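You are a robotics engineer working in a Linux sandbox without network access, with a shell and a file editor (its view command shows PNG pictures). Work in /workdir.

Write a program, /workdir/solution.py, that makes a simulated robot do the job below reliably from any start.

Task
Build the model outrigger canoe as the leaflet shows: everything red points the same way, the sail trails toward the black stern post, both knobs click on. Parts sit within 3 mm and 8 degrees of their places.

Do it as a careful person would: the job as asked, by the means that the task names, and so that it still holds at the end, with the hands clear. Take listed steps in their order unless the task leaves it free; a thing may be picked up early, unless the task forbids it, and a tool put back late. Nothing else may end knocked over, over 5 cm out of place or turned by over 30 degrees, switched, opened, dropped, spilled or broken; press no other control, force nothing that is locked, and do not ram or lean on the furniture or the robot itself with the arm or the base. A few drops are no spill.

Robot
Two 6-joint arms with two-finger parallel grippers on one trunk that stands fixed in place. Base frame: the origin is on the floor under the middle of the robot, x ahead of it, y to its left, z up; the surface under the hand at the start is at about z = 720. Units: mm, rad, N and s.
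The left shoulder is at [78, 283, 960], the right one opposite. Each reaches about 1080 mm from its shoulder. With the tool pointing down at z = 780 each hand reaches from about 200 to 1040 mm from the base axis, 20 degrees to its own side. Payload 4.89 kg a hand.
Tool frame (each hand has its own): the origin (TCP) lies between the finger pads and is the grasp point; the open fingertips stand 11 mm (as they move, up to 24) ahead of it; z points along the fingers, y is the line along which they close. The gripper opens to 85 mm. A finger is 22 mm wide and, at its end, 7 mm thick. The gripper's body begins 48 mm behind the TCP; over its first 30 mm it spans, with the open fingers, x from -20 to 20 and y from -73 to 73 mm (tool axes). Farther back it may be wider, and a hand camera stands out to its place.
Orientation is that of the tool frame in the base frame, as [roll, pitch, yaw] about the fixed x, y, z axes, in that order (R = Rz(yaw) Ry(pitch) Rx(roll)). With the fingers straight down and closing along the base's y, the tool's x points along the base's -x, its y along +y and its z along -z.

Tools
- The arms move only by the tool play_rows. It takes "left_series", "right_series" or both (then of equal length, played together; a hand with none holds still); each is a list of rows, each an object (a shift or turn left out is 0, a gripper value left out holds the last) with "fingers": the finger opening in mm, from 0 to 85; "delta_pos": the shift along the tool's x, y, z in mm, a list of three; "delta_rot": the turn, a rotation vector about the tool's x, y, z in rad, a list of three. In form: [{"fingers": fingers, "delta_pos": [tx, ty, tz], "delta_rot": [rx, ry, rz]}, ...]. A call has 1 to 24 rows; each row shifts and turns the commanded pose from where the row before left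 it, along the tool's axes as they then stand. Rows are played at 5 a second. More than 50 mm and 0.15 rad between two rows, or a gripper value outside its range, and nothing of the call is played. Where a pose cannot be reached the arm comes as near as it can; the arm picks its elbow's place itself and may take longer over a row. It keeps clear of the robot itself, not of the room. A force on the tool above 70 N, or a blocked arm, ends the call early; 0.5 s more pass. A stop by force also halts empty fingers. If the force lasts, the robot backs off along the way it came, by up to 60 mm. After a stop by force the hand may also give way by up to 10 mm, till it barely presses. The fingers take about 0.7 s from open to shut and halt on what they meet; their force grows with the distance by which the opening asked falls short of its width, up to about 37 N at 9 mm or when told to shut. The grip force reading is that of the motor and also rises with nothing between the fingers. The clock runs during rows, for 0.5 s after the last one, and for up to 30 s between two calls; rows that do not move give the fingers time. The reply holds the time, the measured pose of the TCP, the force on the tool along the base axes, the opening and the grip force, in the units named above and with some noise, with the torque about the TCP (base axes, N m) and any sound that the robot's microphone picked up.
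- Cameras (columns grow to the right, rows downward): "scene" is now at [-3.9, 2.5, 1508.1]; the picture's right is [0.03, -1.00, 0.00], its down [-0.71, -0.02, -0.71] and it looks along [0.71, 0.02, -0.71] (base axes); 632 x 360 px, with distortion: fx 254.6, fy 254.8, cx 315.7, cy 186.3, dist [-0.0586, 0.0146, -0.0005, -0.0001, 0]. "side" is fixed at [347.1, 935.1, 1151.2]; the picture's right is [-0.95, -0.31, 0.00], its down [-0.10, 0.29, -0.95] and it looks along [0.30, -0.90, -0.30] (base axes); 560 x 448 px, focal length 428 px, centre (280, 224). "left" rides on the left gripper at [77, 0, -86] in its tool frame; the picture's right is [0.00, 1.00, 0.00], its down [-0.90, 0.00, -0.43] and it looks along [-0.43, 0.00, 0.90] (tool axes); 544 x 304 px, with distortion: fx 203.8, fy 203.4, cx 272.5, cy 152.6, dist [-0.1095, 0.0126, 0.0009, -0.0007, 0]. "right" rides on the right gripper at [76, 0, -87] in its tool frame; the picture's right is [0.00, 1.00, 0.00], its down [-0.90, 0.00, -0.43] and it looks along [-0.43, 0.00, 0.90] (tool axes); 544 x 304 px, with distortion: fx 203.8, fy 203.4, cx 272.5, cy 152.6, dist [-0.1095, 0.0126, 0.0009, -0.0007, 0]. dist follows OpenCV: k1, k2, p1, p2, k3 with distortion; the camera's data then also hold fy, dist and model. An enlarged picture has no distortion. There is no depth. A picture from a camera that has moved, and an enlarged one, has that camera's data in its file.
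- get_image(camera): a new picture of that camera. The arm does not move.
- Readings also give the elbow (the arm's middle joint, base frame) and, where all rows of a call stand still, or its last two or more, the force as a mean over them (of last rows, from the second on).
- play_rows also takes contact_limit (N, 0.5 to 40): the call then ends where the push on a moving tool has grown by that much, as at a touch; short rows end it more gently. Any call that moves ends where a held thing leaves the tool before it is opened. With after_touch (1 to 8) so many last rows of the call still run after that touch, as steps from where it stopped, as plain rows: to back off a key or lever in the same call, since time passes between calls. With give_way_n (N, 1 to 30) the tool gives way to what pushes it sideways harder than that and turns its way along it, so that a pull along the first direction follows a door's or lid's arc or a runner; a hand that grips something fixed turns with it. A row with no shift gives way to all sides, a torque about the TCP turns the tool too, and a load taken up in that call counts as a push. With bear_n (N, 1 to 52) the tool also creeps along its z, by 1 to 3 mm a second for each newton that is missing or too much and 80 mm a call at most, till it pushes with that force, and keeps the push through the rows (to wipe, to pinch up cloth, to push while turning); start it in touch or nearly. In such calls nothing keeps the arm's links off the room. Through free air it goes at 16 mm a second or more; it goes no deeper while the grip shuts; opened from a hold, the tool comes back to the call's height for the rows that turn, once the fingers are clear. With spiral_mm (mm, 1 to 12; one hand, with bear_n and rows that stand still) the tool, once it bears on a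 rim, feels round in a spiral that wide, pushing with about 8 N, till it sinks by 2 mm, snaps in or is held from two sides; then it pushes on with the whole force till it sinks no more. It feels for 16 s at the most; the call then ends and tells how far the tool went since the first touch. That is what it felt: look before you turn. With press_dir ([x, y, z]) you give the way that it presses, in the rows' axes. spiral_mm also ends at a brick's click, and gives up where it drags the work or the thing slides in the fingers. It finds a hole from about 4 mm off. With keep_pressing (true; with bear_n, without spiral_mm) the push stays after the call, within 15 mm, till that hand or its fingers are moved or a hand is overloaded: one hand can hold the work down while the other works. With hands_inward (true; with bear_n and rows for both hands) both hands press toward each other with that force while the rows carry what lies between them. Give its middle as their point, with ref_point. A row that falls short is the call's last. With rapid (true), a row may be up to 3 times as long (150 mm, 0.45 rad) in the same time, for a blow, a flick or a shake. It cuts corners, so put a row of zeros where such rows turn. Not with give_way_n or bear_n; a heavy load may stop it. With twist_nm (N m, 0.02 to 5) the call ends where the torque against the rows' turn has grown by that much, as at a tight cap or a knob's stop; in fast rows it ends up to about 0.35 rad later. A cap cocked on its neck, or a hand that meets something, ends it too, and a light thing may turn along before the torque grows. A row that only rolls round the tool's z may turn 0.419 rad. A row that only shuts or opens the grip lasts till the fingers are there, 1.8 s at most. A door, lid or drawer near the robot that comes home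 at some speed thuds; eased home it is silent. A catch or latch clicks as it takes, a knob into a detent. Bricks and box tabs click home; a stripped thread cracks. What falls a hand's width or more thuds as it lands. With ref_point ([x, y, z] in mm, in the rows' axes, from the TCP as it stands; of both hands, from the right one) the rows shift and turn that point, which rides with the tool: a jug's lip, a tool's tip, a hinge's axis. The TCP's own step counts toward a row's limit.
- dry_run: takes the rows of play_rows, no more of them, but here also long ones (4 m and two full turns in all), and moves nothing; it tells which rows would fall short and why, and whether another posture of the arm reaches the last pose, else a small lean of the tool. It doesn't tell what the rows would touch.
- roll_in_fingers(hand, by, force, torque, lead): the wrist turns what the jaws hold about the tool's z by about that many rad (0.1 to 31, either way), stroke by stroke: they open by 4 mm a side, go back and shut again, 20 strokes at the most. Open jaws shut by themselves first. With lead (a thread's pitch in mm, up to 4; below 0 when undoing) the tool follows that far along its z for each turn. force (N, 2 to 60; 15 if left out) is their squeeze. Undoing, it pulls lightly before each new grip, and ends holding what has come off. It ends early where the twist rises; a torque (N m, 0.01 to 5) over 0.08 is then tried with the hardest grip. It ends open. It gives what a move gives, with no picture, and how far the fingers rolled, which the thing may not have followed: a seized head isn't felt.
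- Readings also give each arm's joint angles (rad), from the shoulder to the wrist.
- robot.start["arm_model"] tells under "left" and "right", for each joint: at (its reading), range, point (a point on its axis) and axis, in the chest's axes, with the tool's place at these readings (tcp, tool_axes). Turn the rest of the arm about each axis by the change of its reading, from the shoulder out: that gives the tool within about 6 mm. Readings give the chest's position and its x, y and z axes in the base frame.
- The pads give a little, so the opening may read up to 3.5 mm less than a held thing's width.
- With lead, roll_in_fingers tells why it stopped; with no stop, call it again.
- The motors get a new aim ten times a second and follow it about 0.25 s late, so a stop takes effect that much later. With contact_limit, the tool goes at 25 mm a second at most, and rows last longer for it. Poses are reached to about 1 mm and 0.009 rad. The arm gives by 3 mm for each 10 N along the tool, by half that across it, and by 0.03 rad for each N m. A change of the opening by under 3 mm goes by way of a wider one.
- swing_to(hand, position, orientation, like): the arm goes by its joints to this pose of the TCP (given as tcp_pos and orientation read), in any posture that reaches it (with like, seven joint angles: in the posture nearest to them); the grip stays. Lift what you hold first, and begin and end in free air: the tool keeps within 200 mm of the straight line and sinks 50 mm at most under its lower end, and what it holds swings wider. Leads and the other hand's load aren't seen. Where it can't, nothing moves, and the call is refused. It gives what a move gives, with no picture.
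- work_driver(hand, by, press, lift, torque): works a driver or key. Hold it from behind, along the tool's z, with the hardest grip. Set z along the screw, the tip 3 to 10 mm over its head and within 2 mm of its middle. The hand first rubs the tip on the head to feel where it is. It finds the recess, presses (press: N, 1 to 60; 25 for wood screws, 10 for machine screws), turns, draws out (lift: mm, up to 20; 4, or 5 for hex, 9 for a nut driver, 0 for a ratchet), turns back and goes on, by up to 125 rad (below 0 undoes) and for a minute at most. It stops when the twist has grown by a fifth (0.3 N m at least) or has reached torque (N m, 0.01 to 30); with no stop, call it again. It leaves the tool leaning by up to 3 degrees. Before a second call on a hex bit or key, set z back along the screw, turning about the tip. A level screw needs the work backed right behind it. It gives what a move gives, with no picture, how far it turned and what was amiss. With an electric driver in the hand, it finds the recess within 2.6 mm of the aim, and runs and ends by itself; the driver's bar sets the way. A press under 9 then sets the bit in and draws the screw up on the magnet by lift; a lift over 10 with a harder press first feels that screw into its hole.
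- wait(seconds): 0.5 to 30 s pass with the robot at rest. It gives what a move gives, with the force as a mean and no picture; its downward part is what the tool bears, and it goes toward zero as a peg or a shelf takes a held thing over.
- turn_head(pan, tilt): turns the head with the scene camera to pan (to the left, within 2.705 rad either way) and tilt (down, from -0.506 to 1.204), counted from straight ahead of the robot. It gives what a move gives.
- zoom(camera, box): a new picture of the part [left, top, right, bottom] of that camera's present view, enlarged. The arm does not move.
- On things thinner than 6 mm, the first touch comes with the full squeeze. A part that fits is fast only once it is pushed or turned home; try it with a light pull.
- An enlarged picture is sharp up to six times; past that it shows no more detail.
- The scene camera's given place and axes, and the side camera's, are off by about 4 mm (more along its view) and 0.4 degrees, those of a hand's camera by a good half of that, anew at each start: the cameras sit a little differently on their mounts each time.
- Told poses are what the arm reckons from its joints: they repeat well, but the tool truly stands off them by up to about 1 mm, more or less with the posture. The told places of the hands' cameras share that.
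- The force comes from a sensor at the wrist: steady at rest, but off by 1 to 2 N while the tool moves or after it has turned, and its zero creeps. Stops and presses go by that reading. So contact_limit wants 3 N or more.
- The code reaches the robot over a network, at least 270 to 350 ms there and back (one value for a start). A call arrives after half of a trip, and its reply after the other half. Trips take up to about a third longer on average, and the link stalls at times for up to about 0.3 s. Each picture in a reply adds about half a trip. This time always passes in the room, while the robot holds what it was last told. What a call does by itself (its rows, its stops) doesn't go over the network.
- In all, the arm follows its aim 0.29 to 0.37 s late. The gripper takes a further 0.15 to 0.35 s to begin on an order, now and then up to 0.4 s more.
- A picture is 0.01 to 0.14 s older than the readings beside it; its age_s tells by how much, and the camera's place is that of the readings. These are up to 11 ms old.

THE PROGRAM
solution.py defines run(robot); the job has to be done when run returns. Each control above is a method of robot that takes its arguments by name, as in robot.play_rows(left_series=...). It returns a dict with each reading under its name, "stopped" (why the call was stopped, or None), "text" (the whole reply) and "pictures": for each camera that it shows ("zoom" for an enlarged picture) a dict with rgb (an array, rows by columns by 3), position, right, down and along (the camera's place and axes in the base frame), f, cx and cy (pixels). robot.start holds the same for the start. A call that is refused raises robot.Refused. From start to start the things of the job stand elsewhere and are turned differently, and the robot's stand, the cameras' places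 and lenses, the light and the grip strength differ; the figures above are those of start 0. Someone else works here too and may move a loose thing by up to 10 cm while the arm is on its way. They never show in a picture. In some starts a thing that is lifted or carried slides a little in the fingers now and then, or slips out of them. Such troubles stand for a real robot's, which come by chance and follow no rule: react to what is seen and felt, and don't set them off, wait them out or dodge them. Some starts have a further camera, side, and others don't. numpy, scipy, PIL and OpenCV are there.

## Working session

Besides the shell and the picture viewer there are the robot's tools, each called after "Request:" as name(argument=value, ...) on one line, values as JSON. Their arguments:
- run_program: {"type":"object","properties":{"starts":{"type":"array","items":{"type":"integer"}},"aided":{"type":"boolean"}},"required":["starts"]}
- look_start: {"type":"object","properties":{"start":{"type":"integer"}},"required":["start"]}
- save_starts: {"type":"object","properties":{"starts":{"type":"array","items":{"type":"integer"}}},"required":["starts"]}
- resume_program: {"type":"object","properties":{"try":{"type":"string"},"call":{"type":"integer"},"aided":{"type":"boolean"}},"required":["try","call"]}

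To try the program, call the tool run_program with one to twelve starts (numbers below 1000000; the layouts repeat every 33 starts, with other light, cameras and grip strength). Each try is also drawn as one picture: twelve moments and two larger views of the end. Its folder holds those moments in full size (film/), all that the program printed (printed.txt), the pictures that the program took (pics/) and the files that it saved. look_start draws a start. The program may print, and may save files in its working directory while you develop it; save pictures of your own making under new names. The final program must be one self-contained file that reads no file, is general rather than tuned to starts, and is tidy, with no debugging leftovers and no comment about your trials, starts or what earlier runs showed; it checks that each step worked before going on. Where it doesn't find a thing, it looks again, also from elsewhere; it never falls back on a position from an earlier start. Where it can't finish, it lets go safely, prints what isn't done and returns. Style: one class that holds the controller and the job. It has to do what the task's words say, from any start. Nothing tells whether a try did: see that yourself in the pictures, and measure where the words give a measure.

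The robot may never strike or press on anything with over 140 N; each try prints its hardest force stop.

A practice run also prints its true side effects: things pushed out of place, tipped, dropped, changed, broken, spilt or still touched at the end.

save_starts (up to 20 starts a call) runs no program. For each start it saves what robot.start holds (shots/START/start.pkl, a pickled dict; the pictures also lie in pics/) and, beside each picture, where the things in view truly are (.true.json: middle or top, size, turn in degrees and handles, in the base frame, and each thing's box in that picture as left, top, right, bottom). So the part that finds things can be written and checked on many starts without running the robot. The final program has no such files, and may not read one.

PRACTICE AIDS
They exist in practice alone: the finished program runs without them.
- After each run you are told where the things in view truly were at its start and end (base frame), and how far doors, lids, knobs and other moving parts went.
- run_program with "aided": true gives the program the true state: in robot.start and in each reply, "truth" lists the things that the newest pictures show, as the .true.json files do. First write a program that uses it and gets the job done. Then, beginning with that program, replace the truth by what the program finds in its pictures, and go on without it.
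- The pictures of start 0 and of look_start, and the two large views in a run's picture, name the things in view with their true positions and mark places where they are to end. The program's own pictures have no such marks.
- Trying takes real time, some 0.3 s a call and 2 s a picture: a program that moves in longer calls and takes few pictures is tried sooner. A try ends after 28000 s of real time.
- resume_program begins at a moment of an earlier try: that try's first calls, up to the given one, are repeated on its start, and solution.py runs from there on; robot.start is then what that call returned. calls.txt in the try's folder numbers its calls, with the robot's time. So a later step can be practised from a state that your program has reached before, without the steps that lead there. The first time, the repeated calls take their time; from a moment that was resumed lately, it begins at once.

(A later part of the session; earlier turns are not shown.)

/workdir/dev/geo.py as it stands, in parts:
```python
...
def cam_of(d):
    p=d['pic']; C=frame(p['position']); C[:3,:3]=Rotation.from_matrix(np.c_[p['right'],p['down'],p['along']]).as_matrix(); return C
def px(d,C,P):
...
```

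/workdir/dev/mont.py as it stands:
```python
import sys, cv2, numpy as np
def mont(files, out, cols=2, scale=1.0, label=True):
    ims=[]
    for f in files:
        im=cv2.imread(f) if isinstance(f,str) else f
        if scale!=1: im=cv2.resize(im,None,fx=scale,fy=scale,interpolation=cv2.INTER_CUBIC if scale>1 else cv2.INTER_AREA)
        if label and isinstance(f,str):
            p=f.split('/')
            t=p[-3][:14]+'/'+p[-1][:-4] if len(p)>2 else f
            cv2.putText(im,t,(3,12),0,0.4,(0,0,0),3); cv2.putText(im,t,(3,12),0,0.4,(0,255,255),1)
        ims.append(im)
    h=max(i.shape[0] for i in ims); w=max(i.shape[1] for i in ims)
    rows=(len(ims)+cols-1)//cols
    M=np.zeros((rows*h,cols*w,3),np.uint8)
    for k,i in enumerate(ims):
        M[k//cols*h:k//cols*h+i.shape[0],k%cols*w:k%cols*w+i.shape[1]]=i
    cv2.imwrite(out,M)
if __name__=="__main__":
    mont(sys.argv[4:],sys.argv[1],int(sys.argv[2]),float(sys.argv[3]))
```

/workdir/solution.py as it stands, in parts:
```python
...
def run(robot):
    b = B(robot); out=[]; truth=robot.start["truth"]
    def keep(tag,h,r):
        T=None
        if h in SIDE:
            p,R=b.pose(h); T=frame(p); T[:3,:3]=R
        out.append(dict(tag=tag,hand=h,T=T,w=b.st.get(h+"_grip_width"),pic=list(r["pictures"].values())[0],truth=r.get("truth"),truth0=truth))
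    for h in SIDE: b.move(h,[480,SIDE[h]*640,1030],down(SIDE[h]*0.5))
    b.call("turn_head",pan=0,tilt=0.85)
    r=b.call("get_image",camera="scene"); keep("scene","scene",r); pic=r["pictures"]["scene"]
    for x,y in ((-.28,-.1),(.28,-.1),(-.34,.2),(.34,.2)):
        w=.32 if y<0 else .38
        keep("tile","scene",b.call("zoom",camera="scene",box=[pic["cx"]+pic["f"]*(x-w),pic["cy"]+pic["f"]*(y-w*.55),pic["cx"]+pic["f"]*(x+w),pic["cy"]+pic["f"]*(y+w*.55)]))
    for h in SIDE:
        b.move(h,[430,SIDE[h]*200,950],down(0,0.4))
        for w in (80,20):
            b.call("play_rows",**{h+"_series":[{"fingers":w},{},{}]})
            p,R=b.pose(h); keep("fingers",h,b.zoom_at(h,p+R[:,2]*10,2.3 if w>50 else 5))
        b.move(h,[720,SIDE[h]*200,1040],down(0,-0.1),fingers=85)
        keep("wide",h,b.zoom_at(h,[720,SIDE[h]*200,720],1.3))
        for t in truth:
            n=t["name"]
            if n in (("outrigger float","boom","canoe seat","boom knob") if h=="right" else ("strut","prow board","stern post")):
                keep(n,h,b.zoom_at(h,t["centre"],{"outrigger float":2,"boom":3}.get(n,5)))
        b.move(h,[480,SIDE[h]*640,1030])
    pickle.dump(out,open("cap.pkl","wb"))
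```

View /tmp/m.png

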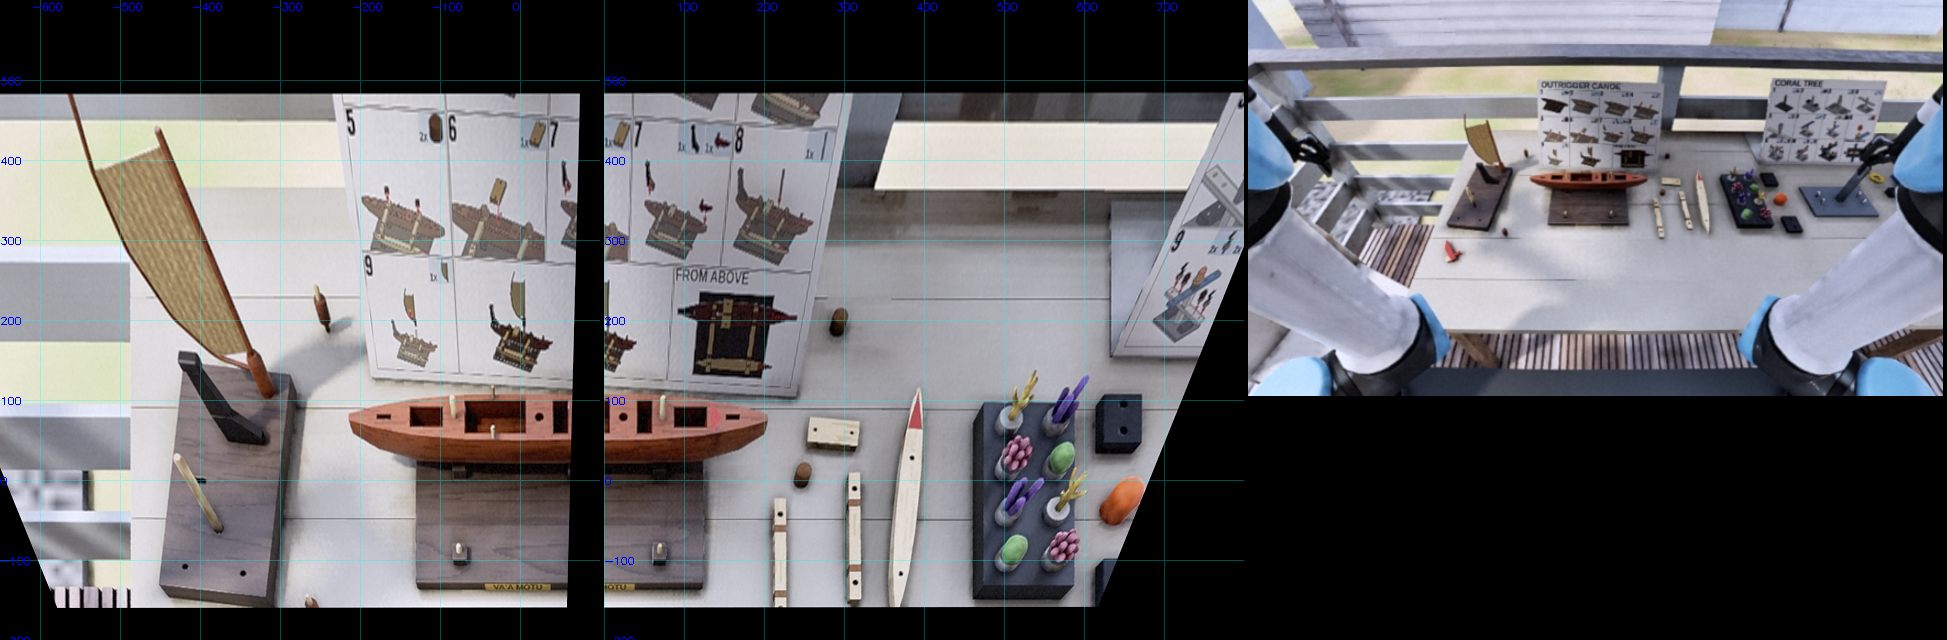

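```bash
cd /workdir; cat > src/00_head.py <<'EOF'
"""Builds the model outrigger canoe with two arms, in the order of the leaflet.

Colour proposes where the parts lie; fitting the edges of their shapes to the pictures confirms
and measures them. A planner picks grips that reach and keep clear of everything seen, and sets
a part down or hands it over where one grip will not do. Each part is measured in the fingers,
lined up over its pegs or hole, lowered by feel and looked at afterwards.

Units are mm, rad and N. A pose is a 4 x 4 matrix, in the base frame unless said otherwise.
"""

from functools import lru_cache
from itertools import product
from types import SimpleNamespace

import cv2
import numpy as np
from numpy.linalg import inv, norm
from scipy import ndimage
from scipy.spatial import ConvexHull
from scipy.spatial.transform import Rotation

X, Y, Z = np.eye(3)
SIDE = {"left": 1, "right": -1}
OTHER = {"left": "right", "right": "left"}


# ---------------------------------------------------------------- geometry

def unit(vector):
    return vector / np.maximum(norm(vector, axis=-1, keepdims=True), 1e-9)


def frame(shift=(0, 0, 0), turn=(0, 0, 0)):
    pose = np.eye(4)
    pose[:3, :3] = cv2.Rodrigues(np.array(turn, float))[0]
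    pose[:3, 3] = shift
    return pose


def axes_frame(origin, y, z):
    """The pose with this z axis whose y axis comes nearest to y."""
    pose = frame(origin)
    x = unit(np.cross(y, z))
    pose[:3, :3] = np.c_[x, np.cross(unit(z), x), unit(z)]
    return pose


def apply(pose, points):
    return np.asarray(points, float) @ pose[:3, :3].T + pose[:3, 3]


def turn_of(pose):
    return Rotation.from_matrix(pose[:3, :3]).as_rotvec()


def spins(count):
    return [frame(turn=Z * 2 * np.pi * k / count) for k in range(count)]


def solid(colour, points):
    """A convex piece of a shape, with its face planes and its edges."""
    points = np.array(points, float)
    hull = ConvexHull(points)
    planes, face = np.unique(hull.equations.round(5), axis=0, return_inverse=True)
    face = face.ravel()
    links = np.array([(corners[k - 1], corners[k - 2], face[i], face[near[k]])
                      for i, (corners, near) in enumerate(zip(hull.simplices, hull.neighbors))
                      for k in range(3) if face[i] < face[near[k]]])
    bend = (planes[links[:, 2], :3] * planes[links[:, 3], :3]).sum(1)
    return SimpleNamespace(colour=colour, points=points[hull.vertices], planes=planes,
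                           edges=points[links[:, :2]], faces=links[:, 2:], sharp=bend < 0.55,
                           low=points.min(0), high=points.max(0))


def box(colour, xs, ys, zs):
    return solid(colour, list(product(xs, ys, zs)))


def plate(colour, outline, ys):
    return solid(colour, [(x, y, z) for x, z in outline for y in ys])


def lathe(colour, profile, x=0, y=0):
    angles = np.arange(20) * np.pi / 10
    return solid(colour, [(x + r * np.cos(a), y + r * np.sin(a), z)
                          for r, z in profile for a in angles])


def peg(x, y, z, radius, height):
    shoulder = z + height - np.sign(height) * 0.75 * radius
    return lathe(PALE, [(radius, z), (radius, shoulder), (0.6 * radius, z + height)], x, y)


def hole(x, y, zs, radius):
    return lathe(BLACK, [(radius, zs[0] - 0.03), (radius, zs[1] + 0.03)], x, y)


def recess(xs, ys, z):
    return box(BLACK, xs, ys, (z - 3, z + 0.03))


def boat(colour, deck, stations):
    """A hull, the same fore and aft, from (x, half beam, keel height) at its stations."""
    return solid(colour, [(fore * x, side * beam * share, keel + (deck - keel) * level)
                          for x, beam, keel in stations for fore in (1, -1) for side in (1, -1)
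                          for share, level in ((1, 1), (0.97, 0.5), (0.7, 0))])


def spar(start, end, radius):
    across = np.cross(unit(np.array([end[0] - start[0], 0.0, end[1] - start[1]])), Y)
    return solid(BROWN, [np.array([x, 0, z]) + radius * (across * np.cos(a) + Y * np.sin(a))
                         for x, z in (start, end) for a in np.arange(12) * np.pi / 6])


def tenon(colour):
    return solid(colour, [*product((-8, 8), (-3, 3), (0, -10.6)),
                          *product((-6.9, 6.9), (-1.9, 1.9), [-12])])


def corners_of(shape):
    return np.concatenate([piece.points for piece in shape])


def middle_of(shape):
    corners = corners_of(shape)
    return (corners.min(0) + corners.max(0)) / 2


def fingertip(width):
    """How far the fingertips stand ahead of the TCP at this opening."""
    return np.sqrt(57.5 ** 2 - (width / 2 - 5.6) ** 2) - 33.0


@lru_cache(maxsize=None)
def finger_shape(width):
    """The two pads, followed by a generous outline of the links that carry them."""
    tip, half = fingertip(width), width / 2
    arc = [(side * (6 + 5 * np.cos(a)), tip - 5 + 5 * np.sin(a))
           for a in np.linspace(0, np.pi / 2, 6) for side in (1, -1)]
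    outline = arc + [(11, tip - 37), (-11, tip - 37)]
    shape = [plate(PAD, outline, (side * (half + 0.1), side * (half + 6.7))) for side in (1, -1)]
    for side in (1, -1):
        links = [(half, tip - 36), (half + 33, tip - 42), (72, -80), (4, -80), (half, tip - 50)]
        shape += [box(UNSEEN, (-8, 8), (side * (half + 6), side * (half + 16)), (tip - 40, tip - 14)),
                  solid(UNSEEN, [(x, side * y, z) for y, z in links for x in (-21, 21)])]
    return shape + [box(UNSEEN, (-21, 21), (-40, 40), (-80, -47))]


# ---------------------------------------------------------------- the kit

TABLE, PALE, RED, BROWN, DARK, BLACK, PAD, PAPER, UNSEEN = range(9)
# Lightness, yellowness and redness of each of these, counted from the table's.
TINT = np.array([(0, 0, 0), (0.1, 0.55, 0.2), (-1.2, 1.0, 1.8), (-1.5, 0.9, 0.8), (-1.5, 0, 0.15),
                 (-2.6, 0, 0), (-1.8, -0.1, 0), (0.2, -0.15, 0), (0, 0, 0)])

# The canoe's frame: x toward the bow, y away from the float, z up from the table.
DECK, CHOCK, FLOAT_Y, BOOM_X, SLOT_X, MAST_X, SEAT_X = 67, 23, -115, 70, 150, 26, -26
MAST_FOOT, SAIL_FOOT = 37, 112
HULL = [
    boat(BROWN, DECK, [(0, 26, 21), (60, 25.1, 21), (120, 19.9, 23), (164, 11.1, 33), (190, 3.5, 50)]),
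    box(DARK, (-125, 125), (-145, 45), (0, 12)),
    solid(RED, [(x, y, z) for x, y in ((125.5, -16), (125.5, 16), (137.5, 0)) for z in (66, 67.1)]),
    recess((-59, 11), (-19, 19), DECK), recess((41, 59), (-19, 19), DECK),
    hole(MAST_X, 0, (DECK - 3, DECK), 5.25),
    *[piece for end in (1, -1) for piece in (
        recess((end * 83, end * 121), (-12, 12), DECK),
        recess((end * SLOT_X - 8.3, end * SLOT_X + 8.3), (-3.3, 3.3), DECK),
        box(DARK, (end * BOOM_X - 8, end * BOOM_X + 8), (FLOAT_Y - 11, FLOAT_Y + 11), (9, CHOCK)),
        peg(end * BOOM_X, 0, DECK, 3, 21.5), peg(end * BOOM_X, FLOAT_Y, CHOCK, 3, 8),
        peg(SEAT_X, end * 22.5, DECK, 2, 11))]]
BLOCK = [box(DARK, (-65, 65), (-135, 135), (0, 22)), recess((-38.5, -21.5), (-8.6, -1.4), 22),
         hole(-35, -110, (19, 22), 3.7), hole(35, -110, (19, 22), 3.7),
         hole(0, -60, (19, 22), 5.6), peg(40, 110, 22, 4.6, 30)]
IN_BLOCK = {"mast": (0, -60, 5), "stern post": (30, 50, 22), "sail": (40, 110, 22)}
LEAN = frame(turn=X * -0.474)
LEAFLET = [plate(PAPER, [(-210, 0), (210, 0), (210, 2), (-210, 2)], (3, 193)),
           *[solid(colour, apply(LEAN, list(product(*spans)))) for colour, *spans in (
               (PAPER, (-210, 210), (0, 3), (0, 297)), (BLACK, (92, 164), (-0.1, 2), (14, 76)),
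               *[(DARK, (-201, 201), (-0.1, 2), (z - 0.5, z + 0.5)) for z in (9, 94, 179, 264)],
               *[(DARK, (x - 0.5, x + 0.5), (-0.1, 2), (94, 264)) for x in (-201, -100, 0, 100, 201)])]]
RACK = [box(BLACK, (-55, 55), (-110, 110), (0, 24))]

SAIL_CURVE = [(-8, 24), (-44, 34), (-74, 70), (-86, 122), (-81, 178), (-65, 228)]
SHAPES = {
    "float": [boat(PALE, 22, [(0, 12.6, 0), (45, 12, 0), (80, 9.8, 0), (110, 6, 3), (135, 2, 11)]),
              solid(RED, [(x, y, z) for x, y in ((85, -8.8), (85, 8.8), (130, 0)) for z in (21, 22.1)]),
              hole(-90, 0, (0, 22), 3.25), hole(50, 0, (0, 22), 3.25)],
    "strut": [lathe(BROWN, [(6.7, -11), (7.5, -10), (7.5, 10), (6.7, 11)]),
              peg(0, 0, 10, 3, 13), peg(0, 0, -10, 3, -13)],
    "boom": [box(PALE, (-7, 7), (-77.5, 77.5), (-5, 5)),
             *[piece for end in (1, -1) for piece in (
                 box(BROWN, (-7.1, 7.1), (end * 35.8, end * 44.8), (-5.1, 5.1)),
                 hole(0, end * 57.5, (-5, 5), 3.4))]],
    "knob": [lathe(BROWN, [(9.5, 0), (9.5, 13.5), (7, 16), (3, 17)]), hole(0, 0, (0, 3), 3.3)],
    "seat": [box(PALE, (-15, 15), (-31, 31), (-4.5, 4.5)),
             hole(0, -22.5, (-4.5, 4.5), 2.6), hole(0, 22.5, (-4.5, 4.5), 2.6)],
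    "stern post": [plate(BLACK, [(-30, 0), (14, 0), (14, 10), (-12, 30), (-36, 30)], (-6, 6)),
                   plate(BLACK, [(-36, 30), (-12, 30), (-24, 75), (-40, 75)], (-6, 6)),
                   box(BLACK, (-44, -22), (-7, 7), (74, 86)), tenon(BLACK)],
    "prow board": [plate(RED, [(-14, 0), (36, 0), (62, 14), (62, 18), (-14, 13)], (-6, 6)),
                   lathe(RED, [(5.2, 12), (5.7, 16), (4.8, 22)]),
                   lathe(RED, [(4.8, 22), (6.3, 27), (6.3, 31), (5, 33)]), tenon(PALE)],
    "mast": [lathe(PALE, [(3.6, 0), (5, 2.5), (5, 102.5), (3.6, 105)])],
    "sail": [lathe(BROWN, [(9, 0), (9, 33), (6.5, 38.5)]), spar((0, 38), (0, 210), 3.3),
             *[spar(a, b, 2.2) for a, b in zip(SAIL_CURVE, SAIL_CURVE[1:])],
             plate(PALE, [(0, 41), *SAIL_CURVE[1:5], (0, 200)], (-0.5, 0.5))],
}
EOF
cat > src/20_vision.py <<'EOF'

    # ------------------------------------------------------------ pictures

    @staticmethod
    def make_view(picture, pose, blinds=()):
        """A picture as lightness, yellowness and redness, with its camera and what hides it."""
        level = cv2.GaussianBlur(picture["rgb"].astype(np.float32), (0, 0), 0.7) / 255
        red, green, blue = cv2.split(np.log((level + 0.06) / (1.2 - level)))
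        tint = cv2.merge([(red + green + blue) / 3, (red + green) / 2 - blue, red - green])
        return SimpleNamespace(level=level, tint=tint, pose=pose, f=picture["f"], votes=None,
                               centre=np.array([picture["cx"], picture["cy"]]) - 0.5,
                               size=np.array(tint.shape[1::-1]), blinds=list(blinds))

    @staticmethod
    def project(view, points):
        local = (points - view.pose[:3, 3]) @ view.pose[:3, :3]
        return local[..., :2] / np.maximum(local[..., 2:], 1) * view.f + view.centre

    @staticmethod
    def rays(view, pixels):
        local = np.c_[(pixels - view.centre) / view.f, np.ones(len(pixels))]
        return unit(local @ view.pose[:3, :3].T)

    def on_level(self, view, pixels, height):
        eye, rays = view.pose[:3, 3], self.rays(view, np.atleast_2d(pixels))
        return eye + rays * (height - eye[2]) / np.minimum(rays[:, 2:], -0.01)

    def trace(self, view, pixels, bodies):
        """Distance, colour and normal of what these pixels should show of (shape, pose) bodies."""
        rays = self.rays(view, pixels)
        depth, colour = np.full(len(rays), 1e5), np.full(len(rays), TABLE)
        normal = np.tile(Z, (len(rays), 1))
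        for shape, pose in bodies:
            eye, local = apply(inv(pose), view.pose[:3, 3]), rays @ pose[:3, :3]
            for piece in shape:
                drawn = self.project(view, apply(pose, piece.points))
                near = np.flatnonzero(((pixels > drawn.min(0)) & (pixels < drawn.max(0))).all(1))
                if not len(near):
                    continue
                slope = local[near] @ piece.planes[:, :3].T + 1e-12
                reach = -(piece.planes[:, :3] @ eye + piece.planes[:, 3] + 0.005) / slope
                entries = np.where(slope < 0, reach, 0)
                entry = entries.max(1)
                hit = (entry < np.where(slope > 0, reach, 1e9).min(1)) & (entry < depth[near])
                depth[near[hit]], colour[near[hit]] = entry[hit], piece.colour
                normal[near[hit]] = piece.planes[entries[hit].argmax(1), :3] @ pose[:3, :3].T
        return depth, colour, normal

    def outline(self, view, shape, pose, others):
        """Points along the shape's edges that this view should show, with the colours beside."""
        eye = np.r_[apply(inv(pose), view.pose[:3, 3]), 1]
        edges = []
        for piece in shape:
            first, second = (piece.planes @ eye > 0)[piece.faces].T
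            edges.append(piece.edges[(first != second) | (first & piece.sharp)])
        edges = apply(pose, np.concatenate(edges))
        along = np.diff(self.project(view, edges), axis=1)[:, 0]
        lengths = np.minimum(norm(along, axis=1), 1500) + 1e-6
        ends = np.cumsum(lengths)
        ticks = np.arange(0.5, ends[-1], np.clip(ends[-1] / 300, 1, 3))
        edge = np.searchsorted(ends, ticks)
        share = ((ends[edge] - ticks) / lengths[edge])[:, None]
        points = edges[edge, 0] * share + edges[edge, 1] * (1 - share)
        pixels = self.project(view, points)
        keep = np.flatnonzero(((pixels > 4) & (pixels < view.size - 5)).all(1))
        keep = keep[::len(keep) // 900 + 1]
        points, pixels, across = points[keep], pixels[keep], unit(along[edge[keep]][:, ::-1] * (1, -1))
        probes = np.concatenate([pixels, pixels - across, pixels + across])
        depth, colour, normal = (np.split(found, 3) for found in self.trace(
            view, probes, [(shape, pose), *others, *view.blinds]))
        crease = ((normal[1] * normal[2]).sum(1) < 0.6) | (abs(depth[1] - depth[2]) > 8)
        keep = ((depth[0] > norm(points - view.pose[:3, 3], axis=1) - 0.4)
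                & ((colour[1] != colour[2]) | crease) & (colour[1] != UNSEEN) & (colour[2] != UNSEEN))
        return points[keep], pixels[keep], across[keep], colour[1][keep], colour[2][keep]

    def edge_evidence(self, view, shape, pose, others, pivot, reach):
        """For each edge point: how it moves with the pose, and where across it edges are seen.

        The offsets run from -reach to reach pixels, in half pixels.
        """
        points, pixels, across, before, after = self.outline(view, shape, pose, others)
        if not len(points):
            return None
        offsets = np.arange(-2 * reach - 6, 2 * reach + 7) / 2
        line = pixels[:, None] + offsets[:, None] * across[:, None]
        sideways = 1.2 * across[:, None, ::-1] * (1, -1)

        def sample(image, shift):
            return cv2.remap(image, (line + shift).astype(np.float32), None, cv2.INTER_LINEAR,
                             borderMode=cv2.BORDER_REPLICATE)

        strips = [sample(view.level, shift) for shift in (-sideways, 0, sideways)]
        level = sum(strips) / 3
        slope = norm(ndimage.gaussian_filter1d(level, 1.2, axis=1, order=1), axis=2) * 2
        skew = norm(strips[2] - strips[0], axis=2) / 2.4
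        left, mid, right = slope[:, 5:-7], slope[:, 6:-6], slope[:, 7:-5]
        strength = np.tanh(slope / (0.012 + 0.03 * level.mean(2))) * slope ** 2 / (
            slope ** 2 + 2 * skew ** 2 + 1e-9)
        tint = sample(view.tint, 0)
        expected = (TINT[after] - TINT[before]) * (0.3, 1, 1)
        step = (tint[:, 10:-2] - tint[:, 2:-10]) * (0.3, 1, 1)
        agreement = np.einsum("nkc,nc->nk", step, expected) / (
            (expected ** 2).sum(1, keepdims=True) + 0.1)
        peaks = ((mid >= left) & (mid > right)) * strength[:, 6:-6] * np.clip(0.5 + 1.5 * agreement, 0, 1)
        places = offsets[6:-6] + np.clip((right - left) / (2 * mid - left - right + 1e-9), -1, 1) / 4
        arms = points - pivot[:3, 3]
        motions = [*pivot[:3, :3].T, *(np.cross(axis, arms) for axis in pivot[:3, :3].T)]
        lever = np.stack([((self.project(view, points + 1e-3 * motion) - pixels) * across).sum(1) * 1e3
                          for motion in motions], 1)
        return lever, peaks, places, np.where(before == after, 0.5, 1.0)

    def best_shift(self, lever, peaks, spread):
        """The change of pose, within about twice the spread, that lays most points on edges."""
        rows = np.arange(0, len(peaks), len(peaks) // 350 + 1)
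        lever, peaks = lever[rows] * spread, peaks[rows]
        middle, index = peaks.shape[1] // 2, np.arange(len(rows))
        width = 2 * np.sqrt((lever ** 2).sum(1).mean())
        leaders, scale = np.zeros((1, 6)), 1.2
        while scale == 1.2 or scale * width > 1.2:
            blur = max(scale * width / 7, 1.5)
            field = ndimage.gaussian_filter1d(
                ndimage.maximum_filter1d(peaks, 2 * int(blur) + 1, axis=1), blur / 1.5, axis=1)
            field[:, [0, -1]] = 0
            tries = leaders[self.random.integers(len(leaders), size=2500)]
            tries = np.r_[leaders, tries + scale * self.random.normal(size=tries.shape)]
            cells = np.clip(np.rint(2 * tries @ lever.T).astype(int) + middle, 0, 2 * middle)
            merit = field[index, cells].mean(1) - 0.004 * (tries ** 2).sum(1)
            leaders, scale = tries[np.argsort(-merit)[:12]], scale * 0.35
        return leaders[0] * spread

    def fit(self, views, shape, pose, spread, others=(), pivot=None):
        """Moves the pose until the shape's edges lie on those in the views.

        spread holds the pose's uncertainty along and about the pivot's axes. The result gives
        the pose, the share of the edge points that were found and how many were looked for.
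        """
        spread = np.array(spread, float)
        pivot = frame(apply(pose, middle_of(shape))) if pivot is None else pivot
        radius = norm(apply(pose, corners_of(shape)) - pivot[:3, 3], axis=1).mean()
        scale = max(view.f / norm(view.pose[:3, 3] - apply(pose, middle_of(shape))) for view in views)
        play = 2.5 * scale * np.hypot(spread[:3].max(), spread[3:].max() * radius)
        change, found = np.zeros(6), SimpleNamespace(pose=pose, support=0.0, count=0)
        for share in (1, 0.25, 0) if play > 16 else (1, 0):
            reach = int(np.clip(play * share, 4, 110))
            evidence = [self.edge_evidence(view, shape, found.pose, others, pivot @ frame(change[:3]), reach)
                        for view in views]
            if not any(evidence):
                return SimpleNamespace(pose=pose, support=0.0, count=0)
            lever, peaks, places, worth = map(np.concatenate, zip(*filter(None, evidence)))
            step = self.best_shift(lever, peaks, spread * share) if share else np.zeros(6)
            index = np.arange(len(lever))
            for slack in (1.6, 1.2, 1.0, 1.0):
                nearness = peaks * np.exp(-0.5 * ((places - (lever @ step)[:, None]) / slack) ** 2)
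                nearest = nearness.argmax(1)
                trust = nearness[index, nearest] * worth * min(1, 100 / len(lever)) * 4
                step = np.linalg.solve(lever.T * trust @ lever + np.diag(spread ** -2),
                                       lever.T * trust @ places[index, nearest] - change / spread ** 2)
            change += step
            found = SimpleNamespace(pose=pivot @ frame(change[:3], change[3:]) @ inv(pivot) @ pose,
                                    support=nearness.max(1).sum() / worth.sum(), count=len(lever))
        return found
EOF
cat > dev/off.py <<'EOF'
"offline helpers: load the fragments as class Builder"
import glob,pickle,sys,time,os
sys.path.insert(0,'/workdir/dev')
from mont import mont
_src=''.join(open(f).read() for f in sorted(glob.glob('/workdir/src/*.py')))
if 'class CanoeBuilder' not in _src: _src=open('/workdir/src/00_head.py').read()+'class CanoeBuilder:\n'+''.join(open(f).read() for f in sorted(glob.glob('/workdir/src/2*.py')))
open('/tmp/_all.py','w').write(_src); exec(compile(_src,'/tmp/_all.py','exec'))
np.set_printoptions(suppress=True,precision=2,linewidth=200)
def bare():
    b=CanoeBuilder.__new__(CanoeBuilder); b.random=np.random.default_rng(0); return b
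def told(p): return axes_frame(p['position'],np.array(p['down']),np.array(p['along']))
NAMES={'outrigger float':'float','boom knob':'knob','canoe seat':'seat'}
def true_pose(t):
    n=NAMES.get(t['name'],t['name']); sh={'canoe hull':HULL,'parts block':BLOCK,'leaflet':LEAFLET,'plug rack':RACK}.get(n) or SHAPES.get(n)
    if sh is None: return n,None,[]
    R=frame(t['centre'],Z*np.radians(t['yaw'])); m=frame(-middle_of(sh))
    if t['tilt']>60: return n,sh,[R@frame(turn=a*np.pi/2)@m for a in (X,-X,Y)]
    return n,sh,[R@frame(turn=Y*np.radians(t['tilt'])*(-1 if n=='sail' else 1))@m]
def draw(b,view,items,scale=2,crop=True,size=None,text=None):
    im=cv2.resize((view.level[:,:,::-1]**.8*255).astype(np.uint8),None,fx=scale,fy=scale,interpolation=cv2.INTER_CUBIC); A=[]
    for k,(sh,T) in enumerate(items):
        px=b.outline(view,sh,T,items[:k]+items[k+1:])[1]; px=np.rint((px+.5)*scale-.5).astype(int); A.append(px)
        im[px[:,1],px[:,0]]=(0,255,0) if k==0 else (255,128,0)
    if crop and len(A[0]):
        lo=np.maximum(A[0].min(0)-25,0); hi=A[0].max(0)+25; im=im[lo[1]:hi[1],lo[0]:hi[0]].copy()
    if size:
        k=min(size[0]/im.shape[1],size[1]/im.shape[0])
        if abs(k-1)>.15 and scale==2: return draw(b,view,items,min(2*k,6)*1.001,crop,size,text)
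        im=im[:size[1],:size[0]].copy()
    if text: cv2.putText(im,text,(2,12),0,.42,(0,0,0),3); cv2.putText(im,text,(2,12),0,.42,(0,255,255),1)
    return im
EOF
cat > /tmp/t.py <<'EOF'
exec(open('dev/off.py').read())
b=bare(); ims=[]; FITS=[]
for f in ['cap17','sv1','sv9','sv10','sv12','sv14','sv19']:
    D=pickle.load(open(f'data/{f}.pkl','rb')); corr={}
    for d in D:
        if d['tag']=='fingers':
            C=told(d['pic']); v=b.make_view(d['pic'],C); sh=finger_shape(d['w'])
            r=b.fit([v],sh[:2],d['T'],[2.5]*3+[.003]*3,[(sh[2:],d['T'])],C)
            c=inv(C)@d['T']@inv(r.pose)@C; corr.setdefault(d['hand'],c)
            print(f,d['hand'],d['w'],apply(inv(d['T'])@r.pose,[0,0,20])-[0,0,20],turn_of(c)*1000,round(r.support,2))
    for i,d in enumerate(D):
        if d['tag'] in('fingers','scene','park'): continue
        hand=d['hand'] in SIDE
        v=b.make_view(d['pic'],told(d['pic'])@corr.get(d['hand'],np.eye(4)),[(finger_shape(d['w']),d['T'])] if hand else [])
        tr=[true_pose(t) for t in d['truth']]; tr=[t for t in tr if t[1]]
        items=[]
        for n,sh,Ts in tr:
            oth=[(s,T[0]) for m,s,T in tr if T is not Ts]
            t0=time.time(); s=1.5 if hand else 7
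            rs=[b.fit([v],sh,T,[s,s,1,.005,.02 if n=='sail' else .005,.02],oth) for T in Ts]; k=int(np.argmax([r.support for r in rs])); r=rs[k]
            items.append((n,sh,r.pose,r.support,r.count,r.pose[:3,3]-Ts[k][:3,3]))
        FITS.append((f,i,d['tag'],d['pic'],v.pose,v.blinds,items))
pickle.dump(FITS,open('data/fits.pkl','wb'))
for n in list(SHAPES)+['canoe hull','parts block','leaflet']:
  for tile in (0,1):
    L=[it for F in FITS for it in F[6] if it[0]==n and it[4]>40 and (F[2]=='tile')==tile]
    if L: print(n,tile,len(L),np.percentile([i[3] for i in L],[0,10,50,90]),np.median([abs(i[5]) for i in L],0))
EOF
time python3 /tmp/t.py
```

```text
cap17 left 85.1 [ 2.8   4.08 -1.46] [-0.32 -1.7   3.6 ] 0.77
cap17 left 40.3 [ 2.97  4.11 -1.84] [-1.83 -0.75  2.89] 0.86
cap17 left 14.4 [ 2.93  4.11 -1.8 ] [-1.7   0.09  1.86] 0.8
cap17 right 85.1 [ 1.56 -2.36  1.12] [ 0.13 -0.11  1.08] 0.8
cap17 right 40.3 [ 1.67 -2.37  0.85] [-1.08 -0.25  1.42] 0.87
cap17 right 14.4 [ 1.45 -2.38  1.  ] [-1.68 -1.42  1.5 ] 0.81
sv1 left 80.4 [-2.26  1.16 -1.97] [2.12 0.49 0.73] 0.86
sv1 left 20.4 [-2.55  1.14 -1.41] [-0.57  0.32  0.75] 0.92
sv1 right 79.9 [-1.26  1.9   4.47] [-1.24  0.16  2.54] 0.84
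sv1 right 20.4 [-1.78  1.9   5.58] [-1.26  0.3   1.58] 0.85
sv9 left 79.9 [ 0.42  2.11 -0.3 ] [ 0.18 -2.4   2.66] 0.85
sv9 left 20.0 [ 0.59  2.11 -0.41] [-0.31 -2.48  1.93] 0.87
sv9 right 80.5 [ 2.51 -1.66  0.39] [-0.74  0.93 -1.65] 0.83
sv9 right 20.5 [ 2.   -1.71  1.53] [-2.3   1.28 -1.51] 0.84
sv10 left 80.5 [-0.12  2.81 -0.97] [ 0.13 -2.27  0.6 ] 0.84
sv10 left 20.1 [-0.39  2.81 -0.56] [-0.84 -1.89  0.32] 0.83
sv10 right 80.5 [ 0.69 -0.47 -2.06] [0.4  0.66 1.9 ] 0.9
sv10 right 20.1 [ 0.57 -0.5  -1.86] [0.26 0.71 2.19] 0.88
sv12 left 80.3 [-2.01  4.53  3.62] [-3.91 -2.2   3.72] 0.76
sv12 left 19.6 [-2.55  4.58  4.64] [-1.78 -3.07  3.97] 0.81
sv12 right 80.3 [ 0.42  0.73 -0.58] [-0.5   0.1   2.32] 0.82
sv12 right 20.0 [0.2  0.71 0.01] [-2.05 -0.8   2.22] 0.85
sv14 left 80.4 [ 0.47 -0.01  1.49] [ 0.15 -2.33 -1.92] 0.82
sv14 left 19.7 [-0.28 -0.03  2.77] [-2.83 -1.5  -1.66] 0.86
sv14 right 80.4 [-0.   -0.06  2.54] [-0.75 -1.33  4.38] 0.83
sv14 right 19.9 [0.59 0.02 1.63] [ 1.13 -2.43  4.9 ] 0.87
sv19 left 80.4 [ 1.1  -3.15  3.08] [-3.19 -0.7  -1.68] 0.83
sv19 left 19.9 [ 1.55 -3.17  1.93] [-0.09 -1.88  0.35] 0.83
sv19 right 80.4 [-2.5   1.9   1.97] [-2.39 -0.43 -2.07] 0.85
sv19 right 19.9 [-2.37  1.9   1.86] [-1.24  1.72 -2.97] 0.89
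float 0 29 [0.54 0.69 0.89 0.94] [0.57 0.89 0.32]
float 1 10 [0.77 0.81 0.85 0.89] [4.12 3.43 0.21]
strut 0 34 [0.48 0.56 0.67 0.81] [0.59 0.59 0.91]
strut 1 18 [0.51 0.54 0.65 0.72] [5.   4.44 0.41]
boom 0 74 [0.53 0.64 0.77 0.87] [0.57 0.46 0.91]
boom 1 23 [0.44 0.62 0.71 0.74] [3.61 2.87 0.19]
knob 0 43 [0.6  0.75 0.86 0.94] [0.84 0.7  1.34]
knob 1 15 [0.25 0.3  0.84 0.9 ] [5.52 2.04 0.36]
seat 0 32 [0.37 0.61 0.75 0.82] [0.76 0.88 0.67]
seat 1 6 [0.76 0.76 0.79 0.85] [4.69 3.81 0.28]
stern post 0 23 [0.35 0.44 0.58 0.71] [0.83 0.53 0.83]
stern post 1 6 [0.56 0.56 0.6  0.63] [6.18 4.46 1.54]
prow board 0 12 [0.66 0.68 0.74 0.8 ] [0.91 0.36 0.51]
prow board 1 7 [0.62 0.62 0.69 0.81] [4.11 3.45 0.23]
mast 0 13 [0.16 0.57 0.78 0.9 ] [0.75 0.5  0.23]
mast 1 9 [0.28 0.47 0.69 0.75] [3.88 2.81 0.35]
sail 0 23 [0.49 0.65 0.76 0.84] [1.2  0.69 0.78]
sail 1 6 [0.8  0.81 0.84 0.85] [4.93 4.15 1.02]
canoe hull 0 43 [0.4  0.57 0.66 0.83] [0.75 0.62 0.54]
parts block 0 32 [0.47 0.59 0.75 0.94] [0.52 0.72 0.68]
leaflet 0 17 [0.47 0.49 0.59 0.71] [1.29 0.89 1.76]
real	0m20.048s
user	0m37.781s
sys	0m1.481s
```

```bash
cd /workdir; cat > /tmp/t.py <<'EOF'
exec(open('dev/off.py').read())
b=bare(); FITS=pickle.load(open('data/fits.pkl','rb'))
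def rel(v):
    eye=v.pose[:3,3]; dist=norm(b.on_level(v,v.size/2,720)[0]-eye); k=min(dist/v.f/4,.5)
    small=cv2.resize(v.tint,None,fx=k,fy=k,interpolation=cv2.INTER_AREA)
    grey=(abs(small[...,1]-.15)<.7)&(abs(small[...,2])<.4)
    lit=small[grey]; lit=lit[lit[:,0]>np.percentile(lit[:,0],85)-1.6]; ref=np.median(lit,0)
    plain=grey&(small[...,0]>ref[0]-1.1)
    idx=ndimage.distance_transform_edt(~plain,return_distances=False,return_indices=True)
    fill=small[tuple(idx)]
    bg=cv2.medianBlur(np.clip(fill*(40,120,120)+128,0,255).astype(np.uint8),21)
    return v.tint-(cv2.resize(bg.astype(np.float32),tuple(v.size))-127.5)/(40,120,120)
S={}
for f,i,tag,pic,C,bl,items in FITS:
    v=b.make_view(pic,C,bl); R=rel(v)
    px=np.stack(np.meshgrid(np.arange(0,v.size[0],2),np.arange(0,v.size[1],2)),-1); 
    _,col,_=b.trace(v,px.reshape(-1,2).astype(float),[(s,T) for n,s,T,sup,c,_ in items]+bl); col=col.reshape(px.shape[:2])
    R=cv2.GaussianBlur(R,(0,0),1)[::2,::2]
    for c in range(6):
        m=ndimage.binary_erosion(col==c)
        if c==0: m&=ndimage.binary_dilation((col>0)&(col<4),iterations=12)&(R[...,0]>-1.2)
        x=R[m]
        if len(x)>20: S.setdefault(c,[]).append(x[np.random.randint(len(x),size=150)])
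im=np.full((500,1500,3),255,np.uint8); cols=[(150,150,150),(0,200,230),(0,0,255),(0,70,130),(255,0,0),(0,0,0)]
for c in (4,5,3,2,1,0):
    x=np.concatenate(S[c]); print(c,np.percentile(x,[5,25,50,75,95],axis=0).T.round(2).tolist())
    for k,(u,w) in enumerate(((x[:,1]*160+130,400-x[:,2]*160),(x[:,1]*160+630,150-x[:,0]*80),(x[:,2]*160+1100,150-x[:,0]*80))):
        im[np.clip(w,0,499).astype(int),np.clip(u,0,1499).astype(int)]=cols[c]
for u in (130,290,630,790,1100,1260): im[:,u]=(0,200,0)
im[400,:500]=im[240,:500]=im[150,500:]=im[230,500:]=(0,200,0)
cv2.imwrite('/tmp/m.png',im)
EOF
time python3 /tmp/t.py
```

```text
4 [[-1.45, -0.74, -0.27, -0.04, 0.08], [-0.23, -0.07, -0.02, 0.01, 0.05], [-0.04, -0.0, 0.02, 0.06, 0.13]]
5 [[-3.01, -2.31, -1.94, -1.44, -0.8], [-0.4, -0.18, -0.07, 0.14, 0.49], [-0.23, -0.1, 0.03, 0.19, 0.59]]
3 [[-2.31, -1.66, -1.17, -0.68, -0.0], [0.14, 0.4, 0.54, 0.63, 0.78], [0.31, 0.47, 0.57, 0.7, 0.9]]
2 [[-1.51, -1.0, -0.7, -0.37, 0.25], [0.33, 0.52, 0.62, 0.66, 0.76], [1.0, 1.27, 1.38, 1.5, 1.68]]
1 [[-1.19, -0.22, 0.19, 0.48, 0.89], [0.01, 0.22, 0.37, 0.44, 0.53], [-0.03, 0.05, 0.13, 0.18, 0.23]]
0 [[-0.89, -0.32, -0.06, 0.07, 0.44], [-0.15, -0.02, -0.0, 0.01, 0.06], [-0.08, -0.01, -0.0, 0.01, 0.06]]
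real	0m13.082s
user	0m17.919s
sys	0m0.259s
```

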